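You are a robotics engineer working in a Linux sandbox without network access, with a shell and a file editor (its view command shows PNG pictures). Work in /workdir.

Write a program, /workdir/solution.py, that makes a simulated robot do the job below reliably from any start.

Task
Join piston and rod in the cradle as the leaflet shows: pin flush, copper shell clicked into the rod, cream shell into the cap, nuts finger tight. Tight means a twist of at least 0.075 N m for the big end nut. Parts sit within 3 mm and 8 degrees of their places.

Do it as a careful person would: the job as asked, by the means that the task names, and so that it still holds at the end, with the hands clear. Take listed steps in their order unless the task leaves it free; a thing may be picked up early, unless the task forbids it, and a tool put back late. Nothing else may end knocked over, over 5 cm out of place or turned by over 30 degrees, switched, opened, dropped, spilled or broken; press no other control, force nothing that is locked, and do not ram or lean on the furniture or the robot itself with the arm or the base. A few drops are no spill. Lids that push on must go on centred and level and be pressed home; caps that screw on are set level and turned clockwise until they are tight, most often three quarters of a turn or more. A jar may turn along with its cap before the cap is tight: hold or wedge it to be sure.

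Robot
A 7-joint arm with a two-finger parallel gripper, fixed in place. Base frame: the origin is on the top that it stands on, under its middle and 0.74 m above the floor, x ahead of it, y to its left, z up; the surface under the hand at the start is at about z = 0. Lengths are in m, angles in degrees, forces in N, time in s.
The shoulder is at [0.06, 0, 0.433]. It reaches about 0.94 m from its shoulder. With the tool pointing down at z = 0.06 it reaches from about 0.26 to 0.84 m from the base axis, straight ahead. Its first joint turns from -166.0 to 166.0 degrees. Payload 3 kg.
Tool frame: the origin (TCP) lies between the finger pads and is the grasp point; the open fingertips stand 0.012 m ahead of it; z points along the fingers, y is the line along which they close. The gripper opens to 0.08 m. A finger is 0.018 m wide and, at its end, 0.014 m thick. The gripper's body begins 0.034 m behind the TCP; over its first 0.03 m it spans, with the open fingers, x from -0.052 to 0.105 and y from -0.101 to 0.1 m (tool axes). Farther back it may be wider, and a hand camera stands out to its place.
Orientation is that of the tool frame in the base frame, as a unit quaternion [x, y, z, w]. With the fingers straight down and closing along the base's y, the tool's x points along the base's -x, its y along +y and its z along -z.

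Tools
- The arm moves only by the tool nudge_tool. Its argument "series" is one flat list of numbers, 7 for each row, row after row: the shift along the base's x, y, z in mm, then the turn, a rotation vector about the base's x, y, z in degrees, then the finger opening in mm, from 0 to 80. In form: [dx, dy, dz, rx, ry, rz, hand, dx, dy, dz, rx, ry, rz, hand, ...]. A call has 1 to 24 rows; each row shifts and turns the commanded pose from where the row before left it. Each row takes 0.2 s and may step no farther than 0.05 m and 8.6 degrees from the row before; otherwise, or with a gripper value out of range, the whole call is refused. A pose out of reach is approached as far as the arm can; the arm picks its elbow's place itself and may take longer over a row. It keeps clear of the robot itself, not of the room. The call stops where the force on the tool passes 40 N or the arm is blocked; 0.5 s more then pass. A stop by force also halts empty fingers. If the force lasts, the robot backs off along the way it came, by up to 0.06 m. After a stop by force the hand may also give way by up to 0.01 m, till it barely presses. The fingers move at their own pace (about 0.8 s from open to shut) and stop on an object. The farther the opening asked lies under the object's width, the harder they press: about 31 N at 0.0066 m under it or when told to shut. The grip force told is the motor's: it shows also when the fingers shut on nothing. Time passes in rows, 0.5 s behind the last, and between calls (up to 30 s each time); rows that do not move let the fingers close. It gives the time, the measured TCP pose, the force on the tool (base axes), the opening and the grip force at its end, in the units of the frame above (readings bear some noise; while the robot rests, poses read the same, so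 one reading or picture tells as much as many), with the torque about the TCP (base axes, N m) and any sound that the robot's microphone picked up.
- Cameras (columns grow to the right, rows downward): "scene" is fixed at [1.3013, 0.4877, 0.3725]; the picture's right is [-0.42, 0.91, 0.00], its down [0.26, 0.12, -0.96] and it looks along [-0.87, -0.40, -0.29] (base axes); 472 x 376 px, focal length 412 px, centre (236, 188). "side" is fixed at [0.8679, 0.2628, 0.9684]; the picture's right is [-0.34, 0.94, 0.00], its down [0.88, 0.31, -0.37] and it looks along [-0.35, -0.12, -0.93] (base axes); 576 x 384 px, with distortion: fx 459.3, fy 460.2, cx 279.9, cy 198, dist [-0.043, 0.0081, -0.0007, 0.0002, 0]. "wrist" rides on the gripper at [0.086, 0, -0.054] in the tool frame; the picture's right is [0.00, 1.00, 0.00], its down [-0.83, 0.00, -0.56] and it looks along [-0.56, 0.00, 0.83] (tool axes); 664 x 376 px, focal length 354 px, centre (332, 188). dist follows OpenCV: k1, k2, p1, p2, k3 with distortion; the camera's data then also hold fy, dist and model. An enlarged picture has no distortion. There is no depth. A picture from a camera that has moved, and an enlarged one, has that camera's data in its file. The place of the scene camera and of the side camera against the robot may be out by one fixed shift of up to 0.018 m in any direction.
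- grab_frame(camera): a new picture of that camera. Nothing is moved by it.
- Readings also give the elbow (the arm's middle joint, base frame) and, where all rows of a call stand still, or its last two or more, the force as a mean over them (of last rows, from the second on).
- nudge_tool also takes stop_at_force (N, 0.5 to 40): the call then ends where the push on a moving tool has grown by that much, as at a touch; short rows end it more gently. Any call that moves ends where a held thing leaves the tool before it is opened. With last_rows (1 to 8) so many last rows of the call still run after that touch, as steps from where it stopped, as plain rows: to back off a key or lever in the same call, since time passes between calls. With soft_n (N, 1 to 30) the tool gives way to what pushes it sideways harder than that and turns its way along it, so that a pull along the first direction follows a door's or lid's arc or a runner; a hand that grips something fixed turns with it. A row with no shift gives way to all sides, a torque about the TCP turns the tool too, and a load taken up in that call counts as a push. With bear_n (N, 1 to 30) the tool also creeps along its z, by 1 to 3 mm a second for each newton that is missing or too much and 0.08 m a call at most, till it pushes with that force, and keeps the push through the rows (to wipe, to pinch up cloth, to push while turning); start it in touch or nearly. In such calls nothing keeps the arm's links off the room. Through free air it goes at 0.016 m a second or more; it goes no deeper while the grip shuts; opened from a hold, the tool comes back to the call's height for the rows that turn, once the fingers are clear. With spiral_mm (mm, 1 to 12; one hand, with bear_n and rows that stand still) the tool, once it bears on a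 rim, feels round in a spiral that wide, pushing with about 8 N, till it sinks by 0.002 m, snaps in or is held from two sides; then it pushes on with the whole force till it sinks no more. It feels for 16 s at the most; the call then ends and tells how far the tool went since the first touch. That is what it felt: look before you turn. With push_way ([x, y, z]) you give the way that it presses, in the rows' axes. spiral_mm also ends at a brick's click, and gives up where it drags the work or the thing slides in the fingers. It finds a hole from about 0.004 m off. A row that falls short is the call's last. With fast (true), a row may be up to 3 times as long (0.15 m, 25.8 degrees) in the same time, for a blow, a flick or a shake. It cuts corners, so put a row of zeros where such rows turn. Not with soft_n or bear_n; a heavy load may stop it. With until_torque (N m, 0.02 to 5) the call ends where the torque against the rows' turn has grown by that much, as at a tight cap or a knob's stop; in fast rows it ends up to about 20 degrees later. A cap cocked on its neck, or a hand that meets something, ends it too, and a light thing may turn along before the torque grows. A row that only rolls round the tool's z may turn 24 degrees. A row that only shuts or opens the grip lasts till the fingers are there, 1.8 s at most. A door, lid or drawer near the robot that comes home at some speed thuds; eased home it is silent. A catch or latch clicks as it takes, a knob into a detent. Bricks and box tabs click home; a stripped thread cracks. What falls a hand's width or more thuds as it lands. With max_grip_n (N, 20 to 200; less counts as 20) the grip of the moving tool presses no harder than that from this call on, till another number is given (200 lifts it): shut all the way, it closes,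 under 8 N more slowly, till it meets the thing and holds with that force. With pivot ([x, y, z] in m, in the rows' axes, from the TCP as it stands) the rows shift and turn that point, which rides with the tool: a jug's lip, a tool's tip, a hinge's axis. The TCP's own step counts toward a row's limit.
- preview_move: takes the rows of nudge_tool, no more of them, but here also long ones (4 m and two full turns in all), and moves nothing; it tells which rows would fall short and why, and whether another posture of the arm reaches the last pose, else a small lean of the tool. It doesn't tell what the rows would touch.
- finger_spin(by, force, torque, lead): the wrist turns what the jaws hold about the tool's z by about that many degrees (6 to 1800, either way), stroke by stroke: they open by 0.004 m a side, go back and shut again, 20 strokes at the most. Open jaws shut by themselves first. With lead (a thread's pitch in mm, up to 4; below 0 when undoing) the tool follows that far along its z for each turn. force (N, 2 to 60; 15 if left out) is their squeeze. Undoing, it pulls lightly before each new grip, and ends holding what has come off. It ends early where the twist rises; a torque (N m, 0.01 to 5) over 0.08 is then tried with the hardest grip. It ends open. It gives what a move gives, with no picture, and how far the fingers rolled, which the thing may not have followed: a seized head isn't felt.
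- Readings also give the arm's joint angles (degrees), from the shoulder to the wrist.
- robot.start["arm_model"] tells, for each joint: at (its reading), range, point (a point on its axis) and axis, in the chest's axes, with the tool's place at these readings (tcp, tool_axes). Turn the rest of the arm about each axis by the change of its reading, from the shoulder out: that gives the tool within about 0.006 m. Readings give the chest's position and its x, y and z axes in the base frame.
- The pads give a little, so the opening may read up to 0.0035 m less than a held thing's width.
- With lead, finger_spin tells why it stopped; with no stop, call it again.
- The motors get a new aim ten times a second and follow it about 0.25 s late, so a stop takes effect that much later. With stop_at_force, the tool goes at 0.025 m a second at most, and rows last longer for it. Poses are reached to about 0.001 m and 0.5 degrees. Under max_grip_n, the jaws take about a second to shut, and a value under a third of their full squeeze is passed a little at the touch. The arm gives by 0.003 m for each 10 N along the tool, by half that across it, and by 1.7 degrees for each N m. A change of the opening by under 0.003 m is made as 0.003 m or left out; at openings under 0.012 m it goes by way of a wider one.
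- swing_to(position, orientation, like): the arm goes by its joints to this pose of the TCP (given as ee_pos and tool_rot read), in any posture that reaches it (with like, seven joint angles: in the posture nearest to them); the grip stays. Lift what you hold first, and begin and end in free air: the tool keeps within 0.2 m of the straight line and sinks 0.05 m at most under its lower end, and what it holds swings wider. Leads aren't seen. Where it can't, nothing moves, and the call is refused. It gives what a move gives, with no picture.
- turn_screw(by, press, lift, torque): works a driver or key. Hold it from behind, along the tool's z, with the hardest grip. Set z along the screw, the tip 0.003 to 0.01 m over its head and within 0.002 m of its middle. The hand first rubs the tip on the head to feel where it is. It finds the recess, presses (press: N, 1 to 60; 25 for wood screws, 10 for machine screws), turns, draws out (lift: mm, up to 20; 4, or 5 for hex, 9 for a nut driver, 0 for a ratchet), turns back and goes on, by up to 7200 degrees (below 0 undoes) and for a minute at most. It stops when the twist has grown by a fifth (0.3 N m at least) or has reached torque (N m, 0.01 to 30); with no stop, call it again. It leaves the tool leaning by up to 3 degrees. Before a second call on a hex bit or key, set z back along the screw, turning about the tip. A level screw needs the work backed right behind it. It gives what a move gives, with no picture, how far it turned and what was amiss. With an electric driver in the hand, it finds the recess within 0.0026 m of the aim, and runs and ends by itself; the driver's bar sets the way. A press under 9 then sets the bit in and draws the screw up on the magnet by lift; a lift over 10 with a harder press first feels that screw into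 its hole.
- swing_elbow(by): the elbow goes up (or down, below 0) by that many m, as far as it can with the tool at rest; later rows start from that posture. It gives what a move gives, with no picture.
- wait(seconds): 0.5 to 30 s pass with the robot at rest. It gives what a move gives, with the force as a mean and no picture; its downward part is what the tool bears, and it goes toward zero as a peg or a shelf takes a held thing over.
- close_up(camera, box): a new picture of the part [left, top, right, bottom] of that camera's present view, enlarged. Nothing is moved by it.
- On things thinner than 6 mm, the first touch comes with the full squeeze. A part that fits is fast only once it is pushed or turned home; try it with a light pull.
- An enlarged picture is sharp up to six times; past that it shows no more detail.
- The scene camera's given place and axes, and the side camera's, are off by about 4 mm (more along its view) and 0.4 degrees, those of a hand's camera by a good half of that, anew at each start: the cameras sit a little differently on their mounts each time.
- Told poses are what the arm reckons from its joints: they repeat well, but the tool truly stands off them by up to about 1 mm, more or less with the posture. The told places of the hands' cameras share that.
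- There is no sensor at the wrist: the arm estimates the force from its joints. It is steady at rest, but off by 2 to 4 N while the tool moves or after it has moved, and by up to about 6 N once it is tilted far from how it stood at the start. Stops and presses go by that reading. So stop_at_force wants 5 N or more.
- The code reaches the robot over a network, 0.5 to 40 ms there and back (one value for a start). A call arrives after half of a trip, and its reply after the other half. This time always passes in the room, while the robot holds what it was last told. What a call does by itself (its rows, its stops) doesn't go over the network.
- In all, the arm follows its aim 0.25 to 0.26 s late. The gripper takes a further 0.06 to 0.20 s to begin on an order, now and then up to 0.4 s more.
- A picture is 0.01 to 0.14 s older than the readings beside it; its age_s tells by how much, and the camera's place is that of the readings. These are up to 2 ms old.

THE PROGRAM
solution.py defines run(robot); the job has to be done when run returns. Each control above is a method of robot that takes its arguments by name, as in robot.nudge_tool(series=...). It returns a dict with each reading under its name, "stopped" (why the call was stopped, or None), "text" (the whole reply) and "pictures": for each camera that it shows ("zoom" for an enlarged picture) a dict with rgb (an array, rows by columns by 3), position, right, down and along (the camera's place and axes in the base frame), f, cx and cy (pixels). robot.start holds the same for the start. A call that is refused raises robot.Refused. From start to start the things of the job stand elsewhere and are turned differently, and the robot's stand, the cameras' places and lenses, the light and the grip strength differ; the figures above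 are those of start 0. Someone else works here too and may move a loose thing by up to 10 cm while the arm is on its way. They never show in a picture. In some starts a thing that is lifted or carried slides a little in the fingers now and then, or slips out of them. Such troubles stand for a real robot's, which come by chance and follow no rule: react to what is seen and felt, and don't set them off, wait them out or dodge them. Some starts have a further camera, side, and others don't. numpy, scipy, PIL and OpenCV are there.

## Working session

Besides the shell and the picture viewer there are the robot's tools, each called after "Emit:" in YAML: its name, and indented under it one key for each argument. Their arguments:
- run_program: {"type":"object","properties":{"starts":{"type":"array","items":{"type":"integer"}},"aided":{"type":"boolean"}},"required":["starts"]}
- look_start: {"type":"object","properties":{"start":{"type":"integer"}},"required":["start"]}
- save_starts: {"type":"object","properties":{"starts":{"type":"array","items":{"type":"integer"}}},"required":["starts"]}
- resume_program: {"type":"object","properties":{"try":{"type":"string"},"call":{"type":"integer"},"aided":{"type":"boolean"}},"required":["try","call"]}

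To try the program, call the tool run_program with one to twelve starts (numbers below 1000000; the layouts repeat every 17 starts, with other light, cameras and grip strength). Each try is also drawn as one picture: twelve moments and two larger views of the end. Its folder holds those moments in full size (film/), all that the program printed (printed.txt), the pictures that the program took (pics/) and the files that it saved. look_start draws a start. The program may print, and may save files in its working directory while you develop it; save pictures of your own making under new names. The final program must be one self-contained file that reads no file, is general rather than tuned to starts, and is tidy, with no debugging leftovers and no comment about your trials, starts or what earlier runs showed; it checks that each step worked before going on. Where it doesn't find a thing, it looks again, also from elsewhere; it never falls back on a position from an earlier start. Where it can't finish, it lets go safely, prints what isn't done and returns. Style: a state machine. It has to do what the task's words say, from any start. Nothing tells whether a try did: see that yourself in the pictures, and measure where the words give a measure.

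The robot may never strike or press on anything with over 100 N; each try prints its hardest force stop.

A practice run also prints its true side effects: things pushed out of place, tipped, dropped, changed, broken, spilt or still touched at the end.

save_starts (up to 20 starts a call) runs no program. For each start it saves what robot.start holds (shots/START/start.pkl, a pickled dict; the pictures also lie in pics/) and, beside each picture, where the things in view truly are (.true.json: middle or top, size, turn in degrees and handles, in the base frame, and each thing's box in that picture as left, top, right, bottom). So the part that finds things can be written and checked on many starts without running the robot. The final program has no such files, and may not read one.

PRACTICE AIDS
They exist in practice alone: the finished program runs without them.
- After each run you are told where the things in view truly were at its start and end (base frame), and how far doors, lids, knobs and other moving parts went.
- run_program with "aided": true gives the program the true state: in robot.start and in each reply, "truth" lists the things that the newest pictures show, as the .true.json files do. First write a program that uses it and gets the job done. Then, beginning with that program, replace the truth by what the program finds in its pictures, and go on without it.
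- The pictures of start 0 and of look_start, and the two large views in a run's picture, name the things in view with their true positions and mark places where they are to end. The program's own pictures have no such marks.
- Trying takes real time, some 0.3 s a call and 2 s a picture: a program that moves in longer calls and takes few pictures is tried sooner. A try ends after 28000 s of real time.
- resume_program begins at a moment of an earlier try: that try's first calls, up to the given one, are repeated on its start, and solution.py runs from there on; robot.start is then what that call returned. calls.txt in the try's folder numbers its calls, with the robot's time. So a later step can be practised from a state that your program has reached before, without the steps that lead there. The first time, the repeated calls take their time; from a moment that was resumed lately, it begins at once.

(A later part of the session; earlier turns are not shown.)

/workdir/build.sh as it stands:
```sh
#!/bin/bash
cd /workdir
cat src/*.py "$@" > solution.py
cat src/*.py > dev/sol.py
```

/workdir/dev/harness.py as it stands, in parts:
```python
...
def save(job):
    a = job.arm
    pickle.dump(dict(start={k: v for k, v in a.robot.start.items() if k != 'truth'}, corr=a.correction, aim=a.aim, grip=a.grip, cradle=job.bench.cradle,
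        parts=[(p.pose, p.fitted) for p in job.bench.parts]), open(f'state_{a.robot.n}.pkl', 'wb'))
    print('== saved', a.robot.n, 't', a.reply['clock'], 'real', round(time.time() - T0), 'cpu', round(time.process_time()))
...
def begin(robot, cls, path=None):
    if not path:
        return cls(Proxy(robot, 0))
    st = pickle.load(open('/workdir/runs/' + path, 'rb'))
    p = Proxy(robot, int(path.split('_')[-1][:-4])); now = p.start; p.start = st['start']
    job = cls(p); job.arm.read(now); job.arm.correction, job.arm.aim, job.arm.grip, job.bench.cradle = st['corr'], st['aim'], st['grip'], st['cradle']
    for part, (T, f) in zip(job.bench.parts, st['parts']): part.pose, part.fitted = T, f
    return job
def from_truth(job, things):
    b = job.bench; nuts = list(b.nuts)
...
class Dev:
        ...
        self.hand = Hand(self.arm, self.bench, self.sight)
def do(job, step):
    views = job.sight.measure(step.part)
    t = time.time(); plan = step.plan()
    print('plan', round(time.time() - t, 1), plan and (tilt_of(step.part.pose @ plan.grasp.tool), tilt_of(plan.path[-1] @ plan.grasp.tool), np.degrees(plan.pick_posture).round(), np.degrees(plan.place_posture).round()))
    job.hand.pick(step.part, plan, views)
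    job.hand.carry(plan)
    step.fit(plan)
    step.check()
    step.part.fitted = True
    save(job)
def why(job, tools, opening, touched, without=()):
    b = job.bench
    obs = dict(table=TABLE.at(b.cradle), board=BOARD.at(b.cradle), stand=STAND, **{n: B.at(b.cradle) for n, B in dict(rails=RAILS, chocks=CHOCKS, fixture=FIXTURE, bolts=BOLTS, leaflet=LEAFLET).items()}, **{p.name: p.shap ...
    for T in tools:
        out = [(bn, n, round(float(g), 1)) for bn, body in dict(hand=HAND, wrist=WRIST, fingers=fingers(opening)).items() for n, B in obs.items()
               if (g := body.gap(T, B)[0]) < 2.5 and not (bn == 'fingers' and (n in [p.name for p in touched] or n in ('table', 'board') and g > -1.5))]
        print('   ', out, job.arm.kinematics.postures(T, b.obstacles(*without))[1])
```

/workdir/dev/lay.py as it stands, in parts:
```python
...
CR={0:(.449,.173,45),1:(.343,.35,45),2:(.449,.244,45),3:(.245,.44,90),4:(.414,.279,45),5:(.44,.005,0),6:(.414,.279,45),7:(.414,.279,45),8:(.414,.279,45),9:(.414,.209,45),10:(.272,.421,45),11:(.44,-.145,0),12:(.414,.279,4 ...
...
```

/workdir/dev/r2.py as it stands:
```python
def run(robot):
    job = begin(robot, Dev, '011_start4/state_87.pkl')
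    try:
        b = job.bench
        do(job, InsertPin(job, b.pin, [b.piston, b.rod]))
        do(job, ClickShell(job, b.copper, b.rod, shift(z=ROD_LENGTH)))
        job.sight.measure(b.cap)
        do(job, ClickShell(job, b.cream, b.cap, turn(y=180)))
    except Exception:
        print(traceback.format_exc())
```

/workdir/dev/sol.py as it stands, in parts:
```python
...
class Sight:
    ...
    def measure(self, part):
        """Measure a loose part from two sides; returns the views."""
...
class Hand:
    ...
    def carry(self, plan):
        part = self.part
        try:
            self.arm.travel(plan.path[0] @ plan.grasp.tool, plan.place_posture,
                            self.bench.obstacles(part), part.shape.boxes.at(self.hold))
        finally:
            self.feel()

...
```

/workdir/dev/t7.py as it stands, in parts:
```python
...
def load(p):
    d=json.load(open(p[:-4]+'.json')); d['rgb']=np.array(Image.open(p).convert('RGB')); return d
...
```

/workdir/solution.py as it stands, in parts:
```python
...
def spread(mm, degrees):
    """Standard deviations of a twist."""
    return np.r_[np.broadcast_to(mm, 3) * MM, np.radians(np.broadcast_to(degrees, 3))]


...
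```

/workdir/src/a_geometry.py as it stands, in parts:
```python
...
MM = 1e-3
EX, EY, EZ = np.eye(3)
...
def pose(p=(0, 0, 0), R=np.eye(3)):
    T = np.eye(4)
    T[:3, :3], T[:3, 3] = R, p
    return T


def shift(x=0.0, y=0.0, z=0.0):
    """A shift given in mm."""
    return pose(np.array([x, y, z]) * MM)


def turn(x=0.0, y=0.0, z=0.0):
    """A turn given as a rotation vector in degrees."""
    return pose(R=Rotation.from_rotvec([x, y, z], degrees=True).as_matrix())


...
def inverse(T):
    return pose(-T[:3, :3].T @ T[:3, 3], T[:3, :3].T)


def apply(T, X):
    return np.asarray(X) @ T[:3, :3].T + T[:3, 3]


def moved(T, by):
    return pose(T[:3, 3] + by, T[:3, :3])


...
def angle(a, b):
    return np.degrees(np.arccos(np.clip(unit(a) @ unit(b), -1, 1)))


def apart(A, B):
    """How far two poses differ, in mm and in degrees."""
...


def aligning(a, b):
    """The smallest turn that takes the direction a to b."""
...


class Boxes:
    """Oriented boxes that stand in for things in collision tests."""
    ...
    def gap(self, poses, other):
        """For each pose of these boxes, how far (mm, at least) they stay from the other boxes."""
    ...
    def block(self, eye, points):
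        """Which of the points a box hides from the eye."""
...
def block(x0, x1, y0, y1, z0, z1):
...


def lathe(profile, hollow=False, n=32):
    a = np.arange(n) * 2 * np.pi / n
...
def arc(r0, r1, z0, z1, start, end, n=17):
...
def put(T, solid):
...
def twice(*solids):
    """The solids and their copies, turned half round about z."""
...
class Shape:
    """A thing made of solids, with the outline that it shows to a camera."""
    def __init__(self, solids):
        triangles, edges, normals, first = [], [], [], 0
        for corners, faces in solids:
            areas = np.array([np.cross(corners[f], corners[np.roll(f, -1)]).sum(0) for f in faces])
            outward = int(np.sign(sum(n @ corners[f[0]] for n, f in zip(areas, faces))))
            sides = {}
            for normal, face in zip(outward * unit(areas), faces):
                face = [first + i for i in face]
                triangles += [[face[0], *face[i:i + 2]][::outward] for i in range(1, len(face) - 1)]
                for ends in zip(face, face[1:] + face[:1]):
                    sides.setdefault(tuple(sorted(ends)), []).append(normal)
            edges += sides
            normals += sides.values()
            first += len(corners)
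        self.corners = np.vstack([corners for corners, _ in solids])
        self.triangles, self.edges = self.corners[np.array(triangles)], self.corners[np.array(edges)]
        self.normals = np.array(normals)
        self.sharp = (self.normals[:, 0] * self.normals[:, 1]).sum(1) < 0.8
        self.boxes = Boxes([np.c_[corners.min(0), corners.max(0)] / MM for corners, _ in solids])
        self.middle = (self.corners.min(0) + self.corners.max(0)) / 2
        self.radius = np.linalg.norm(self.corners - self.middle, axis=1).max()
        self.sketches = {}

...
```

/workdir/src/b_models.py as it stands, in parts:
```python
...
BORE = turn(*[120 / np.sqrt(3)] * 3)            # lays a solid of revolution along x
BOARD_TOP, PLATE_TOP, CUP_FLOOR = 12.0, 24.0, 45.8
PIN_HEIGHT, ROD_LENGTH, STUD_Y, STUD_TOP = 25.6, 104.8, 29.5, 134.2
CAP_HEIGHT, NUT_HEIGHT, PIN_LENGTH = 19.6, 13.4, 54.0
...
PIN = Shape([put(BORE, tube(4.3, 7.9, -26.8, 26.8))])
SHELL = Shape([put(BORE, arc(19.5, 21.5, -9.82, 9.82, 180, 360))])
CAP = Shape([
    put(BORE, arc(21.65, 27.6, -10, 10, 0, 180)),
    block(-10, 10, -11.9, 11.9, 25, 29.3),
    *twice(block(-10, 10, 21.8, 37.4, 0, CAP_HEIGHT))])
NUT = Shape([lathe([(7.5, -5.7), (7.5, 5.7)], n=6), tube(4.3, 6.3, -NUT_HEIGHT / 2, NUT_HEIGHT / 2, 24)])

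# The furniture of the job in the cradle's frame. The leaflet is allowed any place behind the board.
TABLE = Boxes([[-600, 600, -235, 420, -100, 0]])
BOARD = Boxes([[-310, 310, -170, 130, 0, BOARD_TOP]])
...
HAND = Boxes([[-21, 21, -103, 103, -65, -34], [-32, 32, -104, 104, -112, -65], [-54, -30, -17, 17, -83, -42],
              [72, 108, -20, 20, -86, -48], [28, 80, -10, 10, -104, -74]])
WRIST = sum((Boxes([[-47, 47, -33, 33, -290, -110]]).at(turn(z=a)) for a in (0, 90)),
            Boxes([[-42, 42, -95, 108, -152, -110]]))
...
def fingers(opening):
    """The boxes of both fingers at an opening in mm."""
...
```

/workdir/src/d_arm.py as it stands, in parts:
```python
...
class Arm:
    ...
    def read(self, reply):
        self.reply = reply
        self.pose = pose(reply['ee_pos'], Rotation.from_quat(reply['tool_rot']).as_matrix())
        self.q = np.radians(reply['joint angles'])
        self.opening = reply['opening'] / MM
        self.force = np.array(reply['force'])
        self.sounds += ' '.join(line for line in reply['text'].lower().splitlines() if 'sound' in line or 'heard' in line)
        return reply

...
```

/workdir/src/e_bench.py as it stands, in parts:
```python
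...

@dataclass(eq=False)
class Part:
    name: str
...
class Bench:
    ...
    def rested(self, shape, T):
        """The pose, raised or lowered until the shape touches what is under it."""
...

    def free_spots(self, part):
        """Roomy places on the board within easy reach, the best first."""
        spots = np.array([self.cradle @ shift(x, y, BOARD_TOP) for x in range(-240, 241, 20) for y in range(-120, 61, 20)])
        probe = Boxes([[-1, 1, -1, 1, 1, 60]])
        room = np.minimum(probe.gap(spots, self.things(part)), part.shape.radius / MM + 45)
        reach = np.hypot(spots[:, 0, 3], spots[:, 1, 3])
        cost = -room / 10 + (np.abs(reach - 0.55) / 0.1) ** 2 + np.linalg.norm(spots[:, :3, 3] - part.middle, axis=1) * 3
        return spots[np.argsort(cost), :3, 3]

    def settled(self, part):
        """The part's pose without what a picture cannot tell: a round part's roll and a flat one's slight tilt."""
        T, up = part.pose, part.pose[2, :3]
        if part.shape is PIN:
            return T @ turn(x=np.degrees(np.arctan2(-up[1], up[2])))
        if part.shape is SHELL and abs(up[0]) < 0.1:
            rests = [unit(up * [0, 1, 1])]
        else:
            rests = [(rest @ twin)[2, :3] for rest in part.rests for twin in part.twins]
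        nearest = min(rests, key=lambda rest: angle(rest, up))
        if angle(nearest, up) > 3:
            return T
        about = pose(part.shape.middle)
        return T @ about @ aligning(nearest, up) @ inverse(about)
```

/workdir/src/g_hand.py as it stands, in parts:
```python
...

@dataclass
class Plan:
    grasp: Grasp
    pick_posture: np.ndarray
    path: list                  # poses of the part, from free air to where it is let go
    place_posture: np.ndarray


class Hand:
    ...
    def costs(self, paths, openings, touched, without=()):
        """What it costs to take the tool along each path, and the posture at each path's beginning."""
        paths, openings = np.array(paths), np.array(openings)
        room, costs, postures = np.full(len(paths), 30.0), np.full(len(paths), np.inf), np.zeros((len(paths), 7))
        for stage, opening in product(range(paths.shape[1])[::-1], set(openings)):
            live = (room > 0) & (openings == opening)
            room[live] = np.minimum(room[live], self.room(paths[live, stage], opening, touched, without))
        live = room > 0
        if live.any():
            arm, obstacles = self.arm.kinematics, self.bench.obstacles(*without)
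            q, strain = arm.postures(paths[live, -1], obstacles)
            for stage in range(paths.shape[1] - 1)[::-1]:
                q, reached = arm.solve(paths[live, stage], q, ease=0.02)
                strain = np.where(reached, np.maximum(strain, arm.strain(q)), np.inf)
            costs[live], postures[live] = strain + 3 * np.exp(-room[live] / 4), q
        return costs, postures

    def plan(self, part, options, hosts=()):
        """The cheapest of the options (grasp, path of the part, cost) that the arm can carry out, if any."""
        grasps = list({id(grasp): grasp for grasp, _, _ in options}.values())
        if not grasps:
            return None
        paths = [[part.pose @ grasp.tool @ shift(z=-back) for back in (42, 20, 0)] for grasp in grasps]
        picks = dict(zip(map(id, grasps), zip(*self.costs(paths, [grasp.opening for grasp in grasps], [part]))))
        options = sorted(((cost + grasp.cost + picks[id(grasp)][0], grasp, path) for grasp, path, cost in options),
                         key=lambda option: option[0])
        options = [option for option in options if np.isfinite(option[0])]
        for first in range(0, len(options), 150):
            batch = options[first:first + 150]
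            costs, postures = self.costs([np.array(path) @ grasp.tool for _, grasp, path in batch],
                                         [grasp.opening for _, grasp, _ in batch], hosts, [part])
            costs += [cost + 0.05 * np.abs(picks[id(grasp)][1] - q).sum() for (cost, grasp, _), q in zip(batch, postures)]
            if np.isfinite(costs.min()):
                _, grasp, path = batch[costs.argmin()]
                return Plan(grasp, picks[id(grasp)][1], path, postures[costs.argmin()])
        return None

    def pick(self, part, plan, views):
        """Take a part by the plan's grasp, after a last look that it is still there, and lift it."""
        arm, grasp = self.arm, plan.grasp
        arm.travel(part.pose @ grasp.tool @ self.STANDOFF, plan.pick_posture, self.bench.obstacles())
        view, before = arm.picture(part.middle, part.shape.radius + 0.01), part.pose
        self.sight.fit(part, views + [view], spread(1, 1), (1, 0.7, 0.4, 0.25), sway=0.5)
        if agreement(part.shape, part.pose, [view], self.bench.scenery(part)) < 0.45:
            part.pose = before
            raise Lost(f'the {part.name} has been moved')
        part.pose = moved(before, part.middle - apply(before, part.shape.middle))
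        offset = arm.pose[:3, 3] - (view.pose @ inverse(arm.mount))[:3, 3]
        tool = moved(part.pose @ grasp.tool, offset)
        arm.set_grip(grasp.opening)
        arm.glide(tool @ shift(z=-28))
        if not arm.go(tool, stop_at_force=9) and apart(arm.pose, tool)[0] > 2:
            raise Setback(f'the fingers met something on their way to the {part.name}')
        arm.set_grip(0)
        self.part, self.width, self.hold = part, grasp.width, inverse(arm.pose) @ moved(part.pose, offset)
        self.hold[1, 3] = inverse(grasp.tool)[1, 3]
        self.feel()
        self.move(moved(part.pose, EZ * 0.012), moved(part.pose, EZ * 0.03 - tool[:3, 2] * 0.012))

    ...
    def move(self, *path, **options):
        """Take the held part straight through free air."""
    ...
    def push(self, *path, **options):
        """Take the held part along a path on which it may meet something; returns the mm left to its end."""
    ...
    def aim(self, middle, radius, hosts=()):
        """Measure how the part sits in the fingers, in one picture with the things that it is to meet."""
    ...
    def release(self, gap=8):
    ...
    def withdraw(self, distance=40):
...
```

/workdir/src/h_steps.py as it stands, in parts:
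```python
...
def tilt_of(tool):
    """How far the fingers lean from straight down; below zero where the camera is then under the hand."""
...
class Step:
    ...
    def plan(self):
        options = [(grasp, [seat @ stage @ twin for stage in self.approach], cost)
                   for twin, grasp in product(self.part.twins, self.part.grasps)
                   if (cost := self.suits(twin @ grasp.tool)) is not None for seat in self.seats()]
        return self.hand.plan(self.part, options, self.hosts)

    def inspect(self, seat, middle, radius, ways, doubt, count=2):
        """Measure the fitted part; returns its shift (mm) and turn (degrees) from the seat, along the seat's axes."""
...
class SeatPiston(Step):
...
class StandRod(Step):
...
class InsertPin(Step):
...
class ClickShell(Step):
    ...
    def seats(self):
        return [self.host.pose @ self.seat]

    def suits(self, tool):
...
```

View /tmp/m.png

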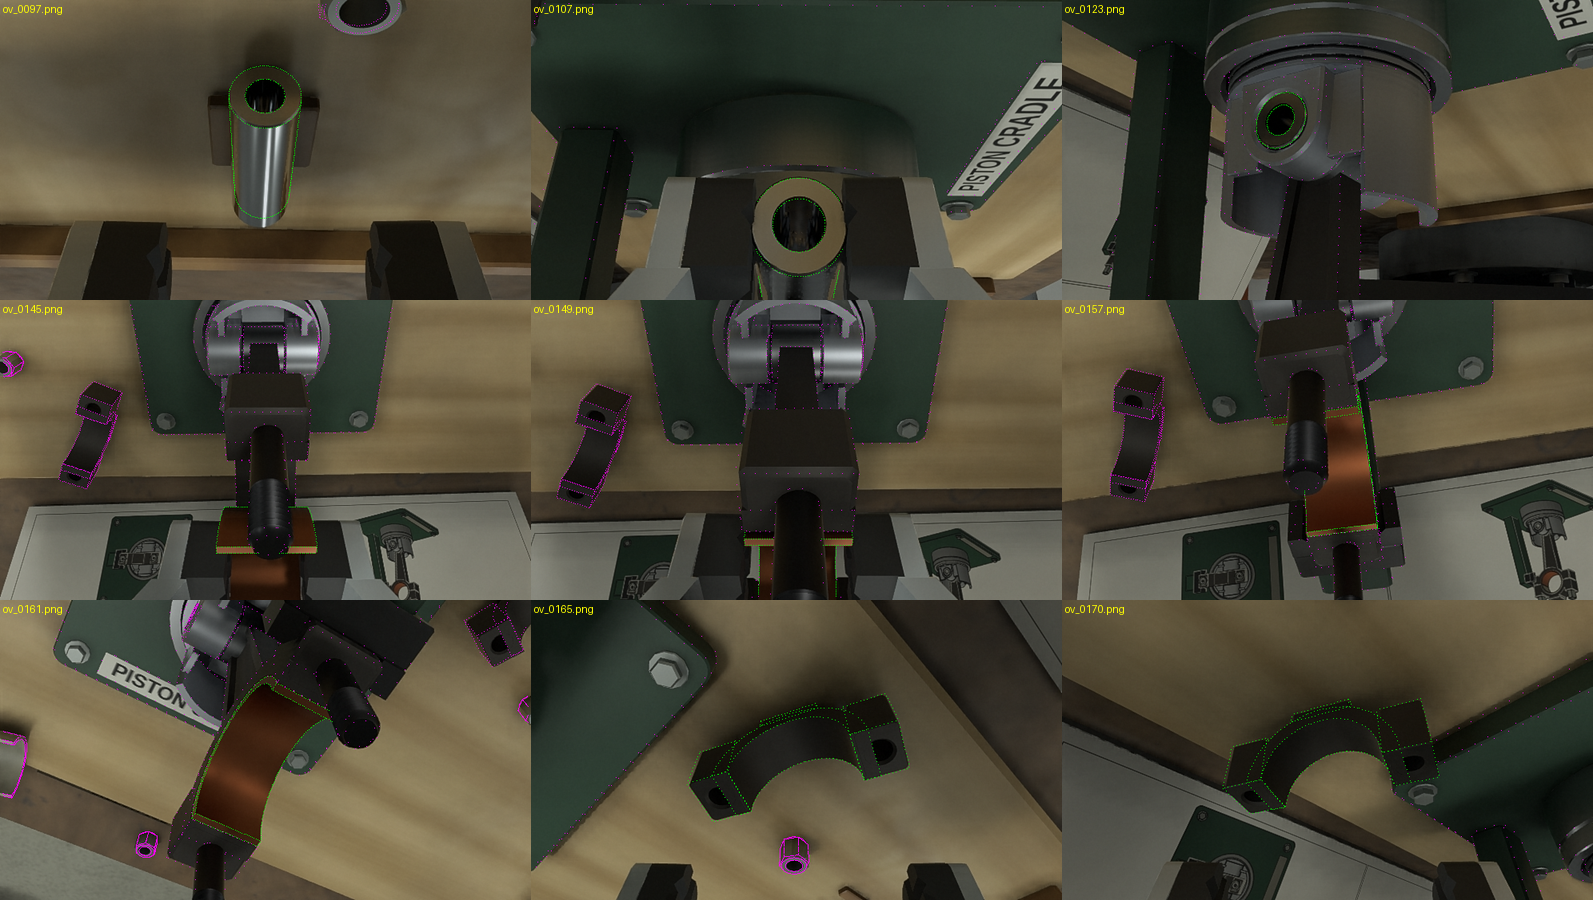

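```bash
cd /workdir && python3 - <<'E'
import re
def sub(path, old, new, n=1):
    s=open(path).read()
    assert s.count(old)>=1, (path, old)
    open(path,'w').write(s.replace(old,new,n))
sub('src/b_models.py','''SHELL = Shape([put(BORE, arc(19.5, 21.5, -9.82, 9.82, 180, 360))])
CAP = Shape([
    put(BORE, arc(21.65, 27.6, -10, 10, 0, 180)),
    block(-10, 10, -11.9, 11.9, 25, 29.3),
    *twice(block(-10, 10, 21.8, 37.4, 0, CAP_HEIGHT))])
''','''SHELL = Shape([put(BORE, arc(19.5, 21.5, -9.82, 9.82, 180, 360))])
CAP = Shape([
    put(BORE, arc(21.65, 27.6, -10, 10, 0, 180)),
    block(-10, 10, -11.9, 11.9, 25, 29.3),
    *twice(block(-10, 10, 21.8, 37.4, 0, CAP_HEIGHT), put(shift(y=STUD_Y), lathe([(4.6, 0), (4.6, CAP_HEIGHT)], n=16)))])
LINED_CAP = Shape(CAP.solids + [put(turn(y=180), solid) for solid in SHELL.solids])
''')
sub('src/a_geometry.py','''        triangles, edges, normals, first = [], [], [], 0
''','''        self.solids = solids
        triangles, edges, normals, first = [], [], [], 0
''')
sub('src/d_arm.py','''        self.sounds += ' '.join(line for line in reply['text'].lower().splitlines() if 'sound' in line or 'heard' in line)
''','''        self.sounds += ''.join(line for line in reply['text'].splitlines() if line.startswith('heard'))
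''')
sub('src/e_bench.py','''@dataclass
class Grasp:''','''@dataclass(eq=False)
class Grasp:''')
sub('src/g_hand.py','''class Plan:
    grasp: Grasp
''','''class Plan:
    cost: float
    grasp: Grasp
''')
s=open('src/g_hand.py').read()
a=s.index('    def plan(self'); b=s.index('    def pick(self')
s=s[:a]+'''    def picks(self, part, grasps):
        """The grasps by which a part can be taken from where it lies, each with its cost and posture."""
        paths = [[part.pose @ grasp.tool @ shift(z=-back) for back in (42, 20, 0)] for grasp in grasps]
        costs, postures = self.costs(paths, [grasp.opening for grasp in grasps], [part])
        return {grasp: (cost + grasp.cost, q) for grasp, cost, q in zip(grasps, costs, postures) if np.isfinite(cost)}

    def plans(self, part, picks, options, hosts=(), batch=150):
        """Those of the options (grasp, path of the part, cost) that the arm can carry out, the cheap ones first."""
        options = sorted(((cost + picks[grasp][0], grasp, path) for grasp, path, cost in options if grasp in picks),
                         key=lambda option: option[0])
        for first in range(0, len(options), batch):
            some = options[first:first + batch]
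            costs, postures = self.costs([np.array(path) @ grasp.tool for _, grasp, path in some],
                                         [grasp.opening for _, grasp, _ in some], hosts, [part])
            plans = [Plan(cost + more + 0.05 * np.abs(picks[grasp][1] - q).sum(), grasp, picks[grasp][1], path, q)
                     for (cost, grasp, path), more, q in zip(some, costs, postures) if np.isfinite(more)]
            yield from sorted(plans, key=lambda plan: plan.cost)

'''+s[b:]
s=s.replace('''        paths, openings = np.array(paths), np.array(openings)
''','''        if not len(paths):
            return np.zeros(0), np.zeros((0, 7))
        paths, openings = np.array(paths), np.array(openings)
''')
open('src/g_hand.py','w').write(s)
sub('src/h_steps.py','''        return self.hand.plan(self.part, options, self.hosts)
''','''        picks = self.hand.picks(self.part, list(dict.fromkeys(grasp for grasp, _, _ in options)))
        return next(self.hand.plans(self.part, picks, options, self.hosts), None)
''')
sub('src/h_steps.py','''        return [self.host.pose @ self.seat]
''','''        seat = self.host.pose @ self.seat
        return [seat] if self.host.fitted or angle(seat[:3, 2], EZ) < 3 else []
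''')
open('src/h_steps.py','a').write('''

class FitCap(Step):
    approach = shift(z=62), shift(z=STUD_TOP - ROD_LENGTH + 4), shift()

    def seats(self):
        return [self.bench.rod.pose @ shift(z=ROD_LENGTH)]

    def suits(self, tool):
        tilt = tilt_of(tool)
        return abs(tilt - 64) / 15 + 3 * (tilt < 0) if 0 < tilt < 85 or -50 < tilt < -30 else None

    def fit(self, plan):
        hand, (_, hover, seat) = self.hand, plan.path
        hand.move(hover)
        hand.aim(apply(hover, [0, 0, 0.005]), 0.045, self.hosts)
        hand.move(hover @ shift(z=-1.5))
        print('left', hand.push(seat @ shift(z=-0.5), stop_at_force=6))
        hand.release()
        hand.withdraw()

    def check(self):
        seat = self.seats()[0]
        ways = list(product((150, 200), [*range(-40, 41, 20), *range(140, 221, 20)], (20, 35)))
        off, turned = self.inspect(seat, apply(seat, CAP.middle), 0.05, ways, spread(1.5, 2))
        print('cap', off, turned)


class RunNut(Step):
    approach = shift(z=45), shift(z=14), shift()

    def __init__(self, job, part, side):
        super().__init__(job, part, [job.bench.rod, job.bench.cap])
        self.side = side

    def seats(self):
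        return [self.bench.rod.pose @ shift(y=self.side * STUD_Y, z=ROD_LENGTH + CAP_HEIGHT + NUT_HEIGHT / 2)]

    def suits(self, tool):
        return 3 * abs(tool[1, 1]) if tool[2, 2] < -0.99 else None

    def fit(self, plan):
        arm, hand, (_, hover, seat) = self.arm, self.hand, plan.path
        hand.move(hover)
        hand.aim(hover[:3, 3], 0.03, self.hosts)
        hand.move(hover @ shift(z=-1.5))
        print('left', hand.push(seat @ shift(z=4), stop_at_force=5))


class LayDown(Step):
    """Lays a part down in another place or attitude, from which a step can be done."""

    def __init__(self, job, part, step):
        super().__init__(job, part)
        self.step = step

    def holds(self, picks, rest):
        """The best ways (cost, grasp, attitude, rest) to hold the part over level ground in or near a rest."""
        part, ways = self.part, []
        about = pose(part.shape.middle)
        for up in np.unique(np.round([(rest @ twin)[2, :3] for twin in part.twins], 4) + 0, axis=0):
            lying = aligning(up, EZ)
            for grasp, lean in product(picks, (0, 5, -5, 10, -10, 15, -15, 20, -20)):
                attitude = lying @ about @ turn(*grasp.tool[:3, 1] * lean) @ inverse(about)
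                tool = moved(attitude, -EZ * apply(attitude, part.shape.corners)[:, 2].min()) @ grasp.tool
                if tool[2, 2] < -0.4:
                    room = (HAND + WRIST).gap(tool, LEVEL)[0] - 2
                    if room > 1 and fingers(grasp.opening).gap(tool, LEVEL)[0] > -1:
                        ways.append((picks[grasp][0] + abs(lean) / 5 + 3 * np.exp(-room / 4), grasp, attitude, lying, lean))
        return sorted(ways, key=lambda way: way[0])[:6]

    def prospect(self, place):
        """What the step would cost with the part in some place."""
        before, self.part.pose = self.part.pose, place
        plan = self.step.plan()
        self.part.pose = before
        return plan.cost if plan else np.inf

    def plan(self):
        part, bench = self.part, self.bench
        picks = self.hand.picks(part, part.grasps + part.other_grasps)
        spots, detours = bench.free_spots(part), []
        for rest in part.rests:
            options, places = [], {}
            for (_, grasp, attitude, lying, lean), (cost, spot), yaw in product(self.holds(picks, rest), spots, range(0, 360, 30)):
                frame = pose(spot) @ turn(z=yaw) @ pose(-apply(lying, part.shape.middle))
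                low = bench.rested(part.shape, frame @ attitude)
                path = [moved(low, EZ * 0.04), low]
                places[id(path)] = bench.rested(part.shape, frame @ lying)
                options.append((grasp, path, cost + abs(lean) / 5))
            tried, good = set(), []
            for plan in self.hand.plans(part, picks, options):
                plan.outcome = places[id(plan.path)]
                key = plan.outcome.round(3).tobytes()
                if key not in tried:
                    tried.add(key)
                    if len(tried) == 1:
                        detours.append((angle(plan.outcome[2, :3], part.pose[2, :3]) < 10, len(detours), plan))
                    if np.isfinite(prospect := self.prospect(plan.outcome)):
                        good.append((plan.cost + prospect, len(good), plan))
                    if len(good) == 5 or len(tried) == 40:
                        break
            if good:
                return min(good)[-1]
        return min(detours)[-1] if detours else None

    def fit(self, plan):
        hand, low = self.hand, plan.path[-1]
        hand.move(moved(low, EZ * 8 * MM))
        print('left', hand.push(moved(low, -EZ * 0.3 * MM), stop_at_force=5))
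        hand.release(10)
        hand.withdraw()
        self.part.pose = plan.outcome

    def check(self):
        pass
''')
sub('src/b_models.py','''TABLE = Boxes(''','''LEVEL = Boxes([[-1000, 1000, -1000, 1000, -100, 0]])
TABLE = Boxes(''')
s=open('src/e_bench.py').read()
a=s.index('    def free_spots'); b=s.index('    def settled')
s=s[:a]+'''    def free_spots(self, part, count=6):
        """Roomy places on the board within easy reach, each with its cost."""
        spots = np.array([self.cradle @ shift(x, y, BOARD_TOP) for x in range(-260, 261, 20) for y in range(-130, 71, 20)])
        things, size = self.things(part), part.shape.radius / MM
        low, high = (Boxes([[-1, 1, -1, 1, z, z + 50]]).gap(spots, things) for z in (1, 100))
        reach = np.hypot(spots[:, 0, 3] - 0.06, spots[:, 1, 3])
        costs = (4 * np.exp((size - low) / 20) + 6 * np.exp(-high / 80) + ((reach - 0.48) / 0.15) ** 2
                 + 2 * np.linalg.norm(spots[:, :3, 3] - part.middle, axis=1) + np.where(low > size + 3, 0, np.inf))
        chosen = []
        while len(chosen) < count and np.isfinite(costs.min()):
            chosen.append((costs.min(), spots[costs.argmin(), :3, 3]))
            costs[np.linalg.norm(spots[:, :3, 3] - chosen[-1][1], axis=1) < 0.07] = np.inf
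        return chosen

'''+s[b:]
open('src/e_bench.py','w').write(s)
E
cat > dev/t16.py <<'E'
import sys; sys.path.insert(0,'/workdir')
from solution import *
import lay
def steps(job):
    b=job.bench
    return [SeatPiston(job,b.piston),StandRod(job,b.rod,[b.piston]),InsertPin(job, b.pin, [b.piston, b.rod]),ClickShell(job, b.copper, b.rod, shift(z=ROD_LENGTH)),ClickShell(job, b.cream, b.cap, turn(y=180)),FitCap(job,b.cap,[b.rod]),RunNut(job,b.nuts[0],1),RunNut(job,b.nuts[1],-1)]
def d(job,part,plan):
    return plan and f"c{plan.cost:.1f} tilt {tilt_of(part.pose @ plan.grasp.tool):.0f}>{tilt_of(plan.path[-1] @ plan.grasp.tool):.0f} w{plan.grasp.width}"
for i in map(int,sys.argv[1:]):
    class R: start=pickle.load(open(f'/workdir/shots/{i}/start.pkl','rb')); Refused=Exception
    job=Dev(R); b=job.bench; x,y,a=lay.CR[i]; b.cradle=pose([x,y,0])@turn(z=a); from_truth(job,lay.things(i))
    for step in steps(job):
        for k in range(4):
            t=time.time(); plan=step.plan()
            if plan: break
            part=step.part
            if part is b.cream and (not step.seats() or job.hand.picks(part,part.grasps)): part=b.cap
            lp=LayDown(job,part,step).plan()
            print(i,'  lay',part.name,round(time.time()-t,1),d(job,part,lp), lp and (apply(inverse(b.cradle)@lp.outcome,part.shape.middle)/MM).round(), lp and round(apart(lp.outcome,lp.path[-1])[1]), lp and lp.outcome[2,:3].round(1))
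            if not lp: break
            part.pose=lp.outcome
        print(i,step.part.name,round(time.time()-t,1),d(job,step.part,plan),flush=True)
        step.part.pose=step.seats()[0]; step.part.fitted=True
        if step.part is b.cream: b.cream.pose=None; b.cap.shape=LINED_CAP
E
./build.sh dev/harness.py dev/r2.py; cd dev; export OMP_NUM_THREADS=1; (python3 t16.py 4 0 1 2 3 5 6 7 8 > /tmp/a.txt 2>&1 &  python3 t16.py 9 10 11 12 13 14 15 16 > /tmp/b.txt 2>&1; wait); cat /tmp/a.txt /tmp/b.txt
```

```text
4 piston 0.3 c3.2 tilt -28>-28 w54
4 rod 0.3 c3.8 tilt -14>76 w25.8
4 pin 0.2 c3.8 tilt -20>-20 w16
4 copper shell 0.1 c2.1 tilt -0>7 w19.6
4   lay cap 1.8 c3.9 tilt 24>24 w74.8 [ 180. -110.   27.] 0 [ 0.  0. -1.]
4 cream shell 0.2 c0.8 tilt -0>-0 w19.6
4   lay cap 4.2 c6.7 tilt -32>48 w74.8 [ 180. -110.   22.] 10 [1. 0. 0.]
4 cap 0.3 c1.9 tilt -18>72 w74.8
4 first nut 0.2 c1.9 tilt -0>7 w13
4 second nut 0.2 c2.1 tilt 0>7 w13
0 piston 0.3 c2.7 tilt -24>-24 w54
0 rod 0.3 c3.7 tilt -14>76 w25.8
0 pin 0.2 c3.8 tilt -20>-20 w16
0   lay copper shell 1.8 c3.7 tilt 20>20 w43 [ 180. -110.   23.] 0 [0. 0. 1.]
0 copper shell 0.2 c2.1 tilt -0>7 w19.6
0   lay cream shell 2.3 c3.4 tilt 28>28 w43 [ 180. -110.   23.] 0 [0. 0. 1.]
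0 cream shell 0.2 c0.7 tilt -0>-0 w19.6
0   lay cap 4.3 c5.1 tilt 56>-29 w74.8 [-180. -130.   22.] 5 [1. 0. 0.]
0 cap 0.3 c2.0 tilt -26>64 w74.8
0   lay first nut 2.9 c4.1 tilt -12>-12 w13 [ 180. -110.   19.] 0 [0. 0. 1.]
0 first nut 0.2 c2.1 tilt -0>7 w13
0 second nut 0.2 c2.1 tilt 0>7 w13
1 piston 0.3 c2.8 tilt -24>-24 w54
1 rod 0.2 c3.8 tilt -14>76 w25.8
1 pin 0.2 c4.2 tilt -16>-16 w16
1   lay copper shell 1.7 c4.3 tilt 32>32 w43 [  40. -130.   23.] 0 [0. 0. 1.]
1 copper shell 0.2 c2.2 tilt 0>7 w19.6
1   lay cream shell 1.6 c4.7 tilt 12>12 w43 [ 200. -110.   23.] 0 [0. 0. 1.]
1 cream shell 0.2 c0.4 tilt -0>-0 w19.6
1   lay cap 4.2 c8.8 tilt -24>51 w74.8 [-180. -130.   22.] 15 [-1.  0.  0.]
1 cap 0.3 c1.9 tilt -26>64 w74.8
1   lay first nut 2.9 c5.2 tilt -16>-16 w13 [180. -90.  19.] 0 [0. 0. 1.]
1 first nut 0.2 c1.9 tilt -0>7 w13
1   lay second nut 3.3 c3.2 tilt 20>20 w13 [ 180. -110.   19.] 0 [0. 0. 1.]
1 second nut 0.2 c1.9 tilt -0>7 w13
2 piston 0.4 c3.0 tilt -24>-24 w54
2 rod 0.3 c3.7 tilt -14>76 w25.8
2 pin 0.2 c3.8 tilt -20>-20 w16
2 copper shell 0.2 c2.1 tilt -0>7 w19.6
2 cream shell 0.2 c0.8 tilt 0>0 w19.6
2   lay cap 4.2 c6.1 tilt -36>44 w74.8 [-180. -130.   22.] 10 [1. 0. 0.]
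2 cap 0.3 c2.0 tilt -26>64 w74.8
2 first nut 0.2 c2.0 tilt -0>7 w13
2   lay second nut 2.9 c6.2 tilt -12>-12 w15 [ 180. -110.   19.] 0 [0. 0. 1.]
2 second nut 0.2 c1.9 tilt -0>7 w13
3 piston 0.3 c3.0 tilt -24>-24 w54
3 rod 0.3 c3.8 tilt -14>76 w25.8
3 pin 0.2 c4.1 tilt -20>-20 w16
3   lay copper shell 1.6 c3.7 tilt 32>32 w43 [-180. -130.   23.] 0 [0. 0. 1.]
3 copper shell 0.2 c2.3 tilt 0>7 w19.6
3 cream shell 0.2 c0.4 tilt -0>-0 w19.6
3   lay cap 4.3 c5.6 tilt -40>45 w74.8 [-180. -130.   22.] 5 [-1.  0.  0.]
3 cap 0.3 c2.3 tilt -18>72 w74.8
3 first nut 0.2 c2.1 tilt -0>7 w13
3   lay second nut 3.0 c3.1 tilt 20>20 w13 [-180. -130.   19.] 0 [0. 0. 1.]
3 second nut 0.2 c2.3 tilt -0>7 w13
5 piston 0.4 c3.4 tilt -24>-24 w54
5 rod 0.2 c4.0 tilt -14>76 w25.8
5 pin 0.3 c3.5 tilt -20>-20 w16
5   lay copper shell 3.0 c4.1 tilt 36>36 w43 [200. -90.  23.] 0 [0. 0. 1.]
5 copper shell 0.2 c2.2 tilt -0>7 w19.6
5   lay cream shell 2.1 c3.4 tilt 28>28 w43 [200. -70.  23.] 0 [0. 0. 1.]
5 cream shell 0.2 c1.7 tilt 0>0 w19.6
5   lay cap 3.9 c5.7 tilt -36>44 w74.8 [ 180. -110.   22.] 10 [-1.  0.  0.]
5 cap 0.3 c1.0 tilt -26>64 w74.8
5 first nut 0.2 c2.4 tilt -0>7 w13
5 second nut 0.2 c2.4 tilt -0>7 w13
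6 piston 0.4 c2.4 tilt -28>-28 w54
6 rod 0.3 c3.7 tilt -14>76 w25.8
6 pin 0.2 c3.8 tilt -20>-20 w16
6 copper shell 0.2 c2.1 tilt -0>7 w19.6
6   lay cream shell 1.8 c4.2 tilt 8>8 w43 [ 180. -130.   23.] 0 [0. 0. 1.]
6 cream shell 0.2 c1.1 tilt -0>-0 w19.6
6   lay cap 4.2 c7.2 tilt 52>-28 w74.8 [-180. -130.   22.] 10 [-1.  0.  0.]
6 cap 0.3 c1.9 tilt -26>64 w74.8
6 first nut 0.2 c2.0 tilt -0>7 w13
6 second nut 0.2 c1.9 tilt -0>7 w13
7 piston 0.3 c2.8 tilt -24>-24 w54
7 rod 0.2 c3.7 tilt -14>76 w25.8
7 pin 0.2 c3.8 tilt -20>-20 w16
7   lay copper shell 1.7 c4.1 tilt 20>20 w19.6 [ 180. -110.   23.] 0 [0. 0. 1.]
7 copper shell 0.1 c2.0 tilt 0>7 w19.6
7 cream shell 0.1 c2.3 tilt 0>0 w19.6
7   lay cap 3.9 c6.3 tilt -36>44 w74.8 [-180. -130.   22.] 10 [1. 0. 0.]
7 cap 0.2 c1.9 tilt -26>64 w74.8
7 first nut 0.2 c2.2 tilt 0>7 w13
7 second nut 0.2 c2.9 tilt 0>7 w13
8 piston 0.3 c3.2 tilt -28>-28 w54
8 rod 0.2 c3.7 tilt -14>76 w25.8
8 pin 0.2 c3.8 tilt -20>-20 w16
8   lay copper shell 0.4 None None None None
8 copper shell 0.4 None
8 cream shell 0.1 c0.7 tilt 0>0 w19.6
8   lay cap 3.9 c6.1 tilt 56>-29 w74.8 [ 180. -110.   22.] 5 [1. 0. 0.]
8 cap 0.2 c1.9 tilt -18>72 w74.8
8   lay first nut 0.5 None None None None
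8 first nut 0.5 None
8   lay second nut 2.6 c3.5 tilt 20>20 w13 [  40. -130.   19.] 0 [0. 0. 1.]
8 second nut 0.2 c2.1 tilt 0>7 w13
9 piston 0.4 c2.9 tilt -24>-24 w54
9 rod 0.3 c3.6 tilt -14>76 w25.8
9 pin 0.2 c3.8 tilt -20>-20 w16
9 copper shell 0.2 c3.4 tilt -0>7 w19.6
9   lay cream shell 1.9 c3.8 tilt 20>20 w19.6 [180. -90.  23.] 0 [0. 0. 1.]
9 cream shell 0.2 c0.6 tilt -0>-0 w19.6
9   lay cap 4.4 c5.5 tilt 56>-29 w74.8 [180. -90.  22.] 5 [1. 0. 0.]
9 cap 0.2 c1.8 tilt -18>72 w74.8
9 first nut 0.2 c4.3 tilt 0>-7 w13
9   lay second nut 2.9 c3.1 tilt 20>20 w13 [ 180. -110.   19.] 0 [0. 0. 1.]
9 second nut 0.2 c2.0 tilt 0>7 w13
10   lay piston 2.1 c4.4 tilt 32>32 w62 [-180.   50.   35.] 0 [0. 0. 1.]
10 piston 0.3 c2.4 tilt -28>-28 w54
10 rod 0.2 c4.4 tilt -14>76 w25.8
10 pin 0.2 c5.5 tilt -16>-16 w16
10 copper shell 0.2 c2.1 tilt -0>7 w19.6
10 cream shell 0.1 c1.1 tilt -0>-0 w19.6
10   lay cap 5.1 c9.5 tilt 40>-30 w74.8 [-180.   50.   22.] 20 [-1.  0.  0.]
10 cap 0.2 c2.6 tilt -22>68 w74.8
10 first nut 0.2 c2.1 tilt -0>7 w13
10 second nut 0.2 c1.9 tilt -0>7 w13
11 piston 0.2 c3.0 tilt -28>-28 w54
11 rod 0.3 c3.7 tilt -14>76 w25.8
11 pin 0.2 c3.8 tilt -20>-20 w16
11 copper shell 0.2 c2.4 tilt 0>7 w19.6
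11 cream shell 0.2 c0.8 tilt 0>0 w19.6
11   lay cap 4.2 c6.6 tilt 52>-28 w74.8 [ 180. -110.   22.] 10 [-1.  0.  0.]
11 cap 0.3 c1.7 tilt -22>68 w74.8
11 first nut 0.2 c2.4 tilt -0>7 w13
11   lay second nut 3.9 c3.0 tilt 20>20 w13 [ 180. -110.   19.] 0 [0. 0. 1.]
11 second nut 0.2 c2.1 tilt -0>7 w13
12 piston 0.3 c5.2 tilt -20>-20 w54
12 rod 0.3 c3.7 tilt -14>76 w25.8
12 pin 0.2 c3.8 tilt -20>-20 w16
12 copper shell 0.2 c3.6 tilt 0>7 w19.6
12 cream shell 0.2 c0.8 tilt -0>-0 w19.6
12   lay cap 4.8 c3.9 tilt -56>34 w74.8 [-180. -130.   22.] 0 [-1.  0.  0.]
12 cap 0.3 c1.9 tilt -26>64 w74.8
12   lay first nut 2.4 c4.4 tilt -8>-8 w13 [ 180. -110.   19.] 0 [0. 0. 1.]
12 first nut 0.3 c1.9 tilt 0>7 w13
12   lay second nut 2.6 c5.8 tilt -20>-20 w15 [ 180. -110.   19.] 0 [0. 0. 1.]
12 second nut 0.2 c1.9 tilt 0>7 w13
13 piston 0.4 c2.2 tilt -24>-24 w54
13 rod 0.3 c4.1 tilt -2>88 w25.8
13 pin 0.2 c3.9 tilt -20>-20 w16
13   lay copper shell 1.8 c2.8 tilt 32>32 w43 [-180.  -70.   23.] 0 [0. 0. 1.]
13 copper shell 0.2 c2.3 tilt -0>7 w19.6
13   lay cream shell 2.0 c3.2 tilt 24>24 w43 [-180.  -90.   23.] 0 [0. 0. 1.]
13 cream shell 0.2 c0.8 tilt -0>-0 w19.6
13   lay cap 2.6 c3.4 tilt 4>4 w74.8 [-180.  -90.   27.] 0 [ 0.  0. -1.]
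13   lay cap 4.5 c5.7 tilt -36>44 w74.8 [-180.  -90.   22.] 10 [-1.  0.  0.]
13 cap 0.3 c2.1 tilt -18>72 w74.8
13   lay first nut 2.3 c2.7 tilt 16>16 w13 [-180.  -90.   19.] 0 [0. 0. 1.]
13 first nut 0.2 c2.2 tilt 0>7 w13
13 second nut 0.2 c2.0 tilt 0>7 w13
14 piston 0.3 c2.5 tilt -28>-28 w54
14 rod 0.3 c3.9 tilt -14>76 w25.8
14 pin 0.2 c3.8 tilt -20>-20 w16
14   lay copper shell 1.6 c4.6 tilt 12>12 w43 [180. -90.  23.] 0 [0. 0. 1.]
14 copper shell 0.2 c2.0 tilt 0>7 w19.6
14   lay cap 1.7 c5.7 tilt 16>16 w74.8 [180. -90.  27.] 0 [ 0.  0. -1.]
14 cream shell 0.1 c0.8 tilt 0>0 w19.6
14   lay cap 4.2 c7.0 tilt 52>-28 w74.8 [180. -90.  22.] 10 [1. 0. 0.]
14 cap 0.2 c1.8 tilt -14>76 w74.8
14 first nut 0.2 c2.0 tilt 0>7 w13
14 second nut 0.2 c2.2 tilt -0>7 w13
15 piston 0.4 c2.7 tilt -24>-24 w54
15   lay rod 1.7 c7.7 tilt 38>38 w25.8 [ 200. -130.   22.] 0 [-1.  0.  0.]
15 rod 0.2 c3.2 tilt -14>76 w25.8
15 pin 0.2 c2.9 tilt -20>-20 w16
15 copper shell 0.2 c2.3 tilt -0>7 w19.6
15   lay cap 1.7 c4.7 tilt 12>12 w20 [ 200. -130.   27.] 0 [ 0.  0. -1.]
15 cream shell 0.2 c0.7 tilt -0>-0 w19.6
15   lay cap 4.3 c4.1 tilt 56>-29 w74.8 [ 180. -130.   22.] 5 [1. 0. 0.]
15 cap 0.2 c1.9 tilt -14>76 w74.8
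15 first nut 0.2 c2.0 tilt -0>7 w13
15 second nut 0.2 c2.1 tilt -0>7 w13
16 piston 0.2 c3.1 tilt -28>-28 w54
16 rod 0.2 c3.9 tilt -14>76 w25.8
16 pin 0.2 c3.0 tilt -20>-20 w16
16   lay copper shell 2.1 c4.8 tilt -8>-8 w43 [   0. -130.   23.] 0 [0. 0. 1.]
16 copper shell 0.2 c2.5 tilt -0>7 w19.6
16 cream shell 0.1 c0.7 tilt 0>0 w19.6
16   lay cap 3.8 c6.2 tilt 52>-28 w74.8 [ 180. -110.   22.] 10 [-1.  0.  0.]
16 cap 0.2 c1.8 tilt -18>72 w74.8
16   lay first nut 1.8 c4.0 tilt 16>16 w13 [ 180. -110.   19.] 0 [0. 0. 1.]
16 first nut 0.2 c2.1 tilt 0>7 w13
16 second nut 0.2 c2.3 tilt -0>7 w13
```

```bash
cd /workdir && python3 - <<'E'
s=open('dev/harness.py').read()
a=s.index('def do(job'); b=s.index('def why(')
s=s[:a]+'''def once(job, step, plan, views):
    print('plan', type(step).__name__, step.part.name, tilt_of(step.part.pose @ plan.grasp.tool), tilt_of(plan.path[-1] @ plan.grasp.tool), np.degrees(plan.pick_posture).round(), np.degrees(plan.place_posture).round())
    job.hand.pick(step.part, plan, views)
    job.hand.carry(plan)
    step.fit(plan)
    step.check()
def do(job, step):
    b = job.bench
    for k in range(4):
        if step.part is b.cream: job.sight.measure(b.cap)
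        views = job.sight.measure(step.part)
        plan = step.plan()
        if plan: break
        part = step.part
        if part is b.cream and (not step.seats() or job.hand.picks(part, part.grasps)):
            part = b.cap; views = job.sight.measure(part)
        lay = LayDown(job, part, step)
        once(job, lay, lay.plan(), views); save(job)
    once(job, step, plan, views)
    step.part.fitted = True
    if step.part is b.cream: b.cream.pose = None; b.cap.shape = LINED_CAP
    save(job)
'''+s[b:]
s=s.replace('''part.pose, part.fitted = T, f
''','''part.pose, part.fitted = T, f
    if job.bench.cream.fitted: job.bench.cap.shape = LINED_CAP
''')
open('dev/harness.py','w').write(s)
E
cat > dev/r3.py <<'E'
def run(robot):
    job = begin(robot, Dev, '012_start4/state_161.pkl')
    try:
        b = job.bench
        do(job, ClickShell(job, b.cream, b.cap, turn(y=180)))
        do(job, FitCap(job, b.cap, [b.rod]))
    except Exception:
        print(traceback.format_exc())
E
./build.sh dev/harness.py dev/r3.py
```

```text
(no output)
```

Emit:
resume_program:
  try: "012_start4"
  call: 161

```text
start 4: the program ran to its end; ended at 415 s after 143 calls; force stops 1, the hardest at 40 N; side effects: none; picture: runs/013_start4/film.png
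truly, at the start (base frame, m): slipper piston middle [0.262, 0.134, 0.036], turned 45.0 degrees; forged rod middle [0.344, 0.068, 0.022], turned -52.0 degrees; bright piston pin middle [0.569, 0.449, 0.02], turned -42.0 degrees; big end cap middle [0.445, 0.419, 0.027], turned -160.0 degrees; copper rod shell middle [0.591, 0.276, 0.023], turned -63.0 degrees; cream cap shell middle [0.465, 0.108, 0.023], turned 58.0 degrees; big end nut middle [0.57, 0.155, 0.007], turned 156.0 degrees; big end nut middle [0.515, 0.418, 0.019], turned -18.0 degrees; piston cradle middle [0.414, 0.279, 0.089], turned 45.0 degrees; piston job board middle [0.428, 0.265, 0.012], turned 45.0 degrees
truly, at the end (base frame, m): slipper piston middle [0.413, 0.279, 0.069], turned 45.0 degrees; forged rod middle [0.408, 0.284, 0.132], turned -135.0 degrees; bright piston pin middle [0.413, 0.279, 0.071], turned -45.0 degrees; big end cap middle [0.403, 0.29, 0.19], turned -135.0 degrees; copper rod shell middle [0.405, 0.287, 0.164], turned 45.0 degrees; cream cap shell middle [0.622, 0.322, 0.022], turned 131.0 degrees; big end nut middle [0.57, 0.155, 0.007], turned 156.0 degrees; big end nut middle [0.515, 0.418, 0.019], turned -18.0 degrees; piston cradle middle [0.414, 0.279, 0.089], turned 45.0 degrees; piston job board middle [0.428, 0.265, 0.012], turned 45.0 degrees; piston leaflet middle [0.227, 0.453, 0.133], turned 46.0 degrees
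02] g0  [617.  328.7  67.8] F [0.4, 0.4, -2.3] T [-0.25, 0.02, 0.21] o74.8/38.1   ['stops so far: 1, the hardest at 40 N']
 #290 nudge_tool [ 0.64  0.74  0.43 -0.01 -0.02 -0.06] g0  [617.9 329.9  68.5] F [-0.4, 0.5, -2.4] T [-0.23, -0.17, 0.21] o74.8/37.8   ['stops so far: 1, the hardest at 40 N']
 #291 swing_to   [617.3 330.4 299.8] F [0.5, 0.7, -1.4] T [-0.1, -0.09, -0.01] o74.8/37.5 [71, 34, -41, 102, 0, 54, 96]  ['stops so far: 1, the hardest at 40 N']
 #292 swing_to   [401.6 297.6 300.2] F [-2.4, 1.3, -2.3] T [-0.02, -0.26, 0.18] o74.8/38.7 [42, 38, 1, 90, -5, 120, 4]  ['stops so far: 1, the hardest at 40 N']
 #293 swing_to   [401.9 298.6 248.9] F [-2.4, 2.7, -1.6] T [0.09, -0.28, 0.21] o74.8/37.4 [42, 43, 1, 90, -5, 115, 4]  ['stops so far: 1, the hardest at 40 N']
 #294 nudge_tool [  2.29  -2.43 -28.18  -0.03  -0.    -0.02] g0  [403.5 295.6 220.3] F [-3.1, 0.6, -1.2] T [0.01, -0.39, 0.31] o74.8/38.0   ['stops so far: 1, the hardest at 40 N']
  fit cap [295] 0.65 moved [-0.77  0.16  0.25] [ 0.01  1.98 -0.04] sway [ 0.25 -0.11  0.02]
 #296 nudge_tool [ 0.86  0.36 -1.54  1.38 -1.4   0.27] g0  [404.  295.7 219.3] F [-1.9, 1.6, 0.4] T [0.35, -0.33, 0.13] o74.8/37.7   ['stops so far: 1, the hardest at 40 N']
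 #297 nudge_tool [  2.59  -2.81 -32.17   0.     0.     0.  ] g0 {'stop_at_force': 6} [407.1 292.4 187.9] F [-2.4, 1.7, 1.5] T [0.07, -0.3, 0.38] o74.8/38.1  stopped in row 2: FORCE's line, as far along as the tool got ['stops so far: 1, the hardest at 40 N']
left 1.0668043415985988
 #298 nudge_tool [0. 0. 0. 0. 0. 0.] g80  [406.7 293.5 188. ] F [-2.3, 1.7, 0.2] T [0.13, -0.31, 0.36] o80.1/0.2   ['stops so far: 1, the hardest at 40 N']
 #299 nudge_tool [24.67 27.13 15.99  0.    0.    0.  ] g80  [431.6 320.6 204.2] F [-1.8, 0.6, -0.5] T [0.03, -0.45, 0.07] o80.1/0.1   ['stops so far: 1, the hardest at 40 N']
 #300 swing_to   [437.6 316.5 224.5] F [-2.1, 1.0, 0.1] T [-0.02, -0.36, 0.01] o80.1/0.1 [34, 39, 6, 95, -2, 97, -82]  ['stops so far: 1, the hardest at 40 N']
 #301 swing_to   [440.6 306.  250.6] F [-1.1, 1.6, -0.1] T [-0.06, -0.28, -0.05] o80.1/0.0 [26, 25, 10, 111, 3, 80, -169]  ['stops so far: 1, the hardest at 40 N']
 #303 swing_to   [399.8 265.  259.7] F [-0.7, 0.1, -0.6] T [0.01, -0.15, 0.09] o80.1/0.1 [31, -3, 8, 155, 50, 20, -92]  ['stops so far: 1, the hardest at 40 N']
  fit cap [302, 304] 0.53 moved [0.55 0.75 0.04] [-0.46  0.29 -0.01] sway [ 0.59 -0.21  0.07]
cap [0.47 0.63 0.04] [-0.46  0.29 -0.01]
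== saved 304 t 415.2 real 300 cpu 23
```

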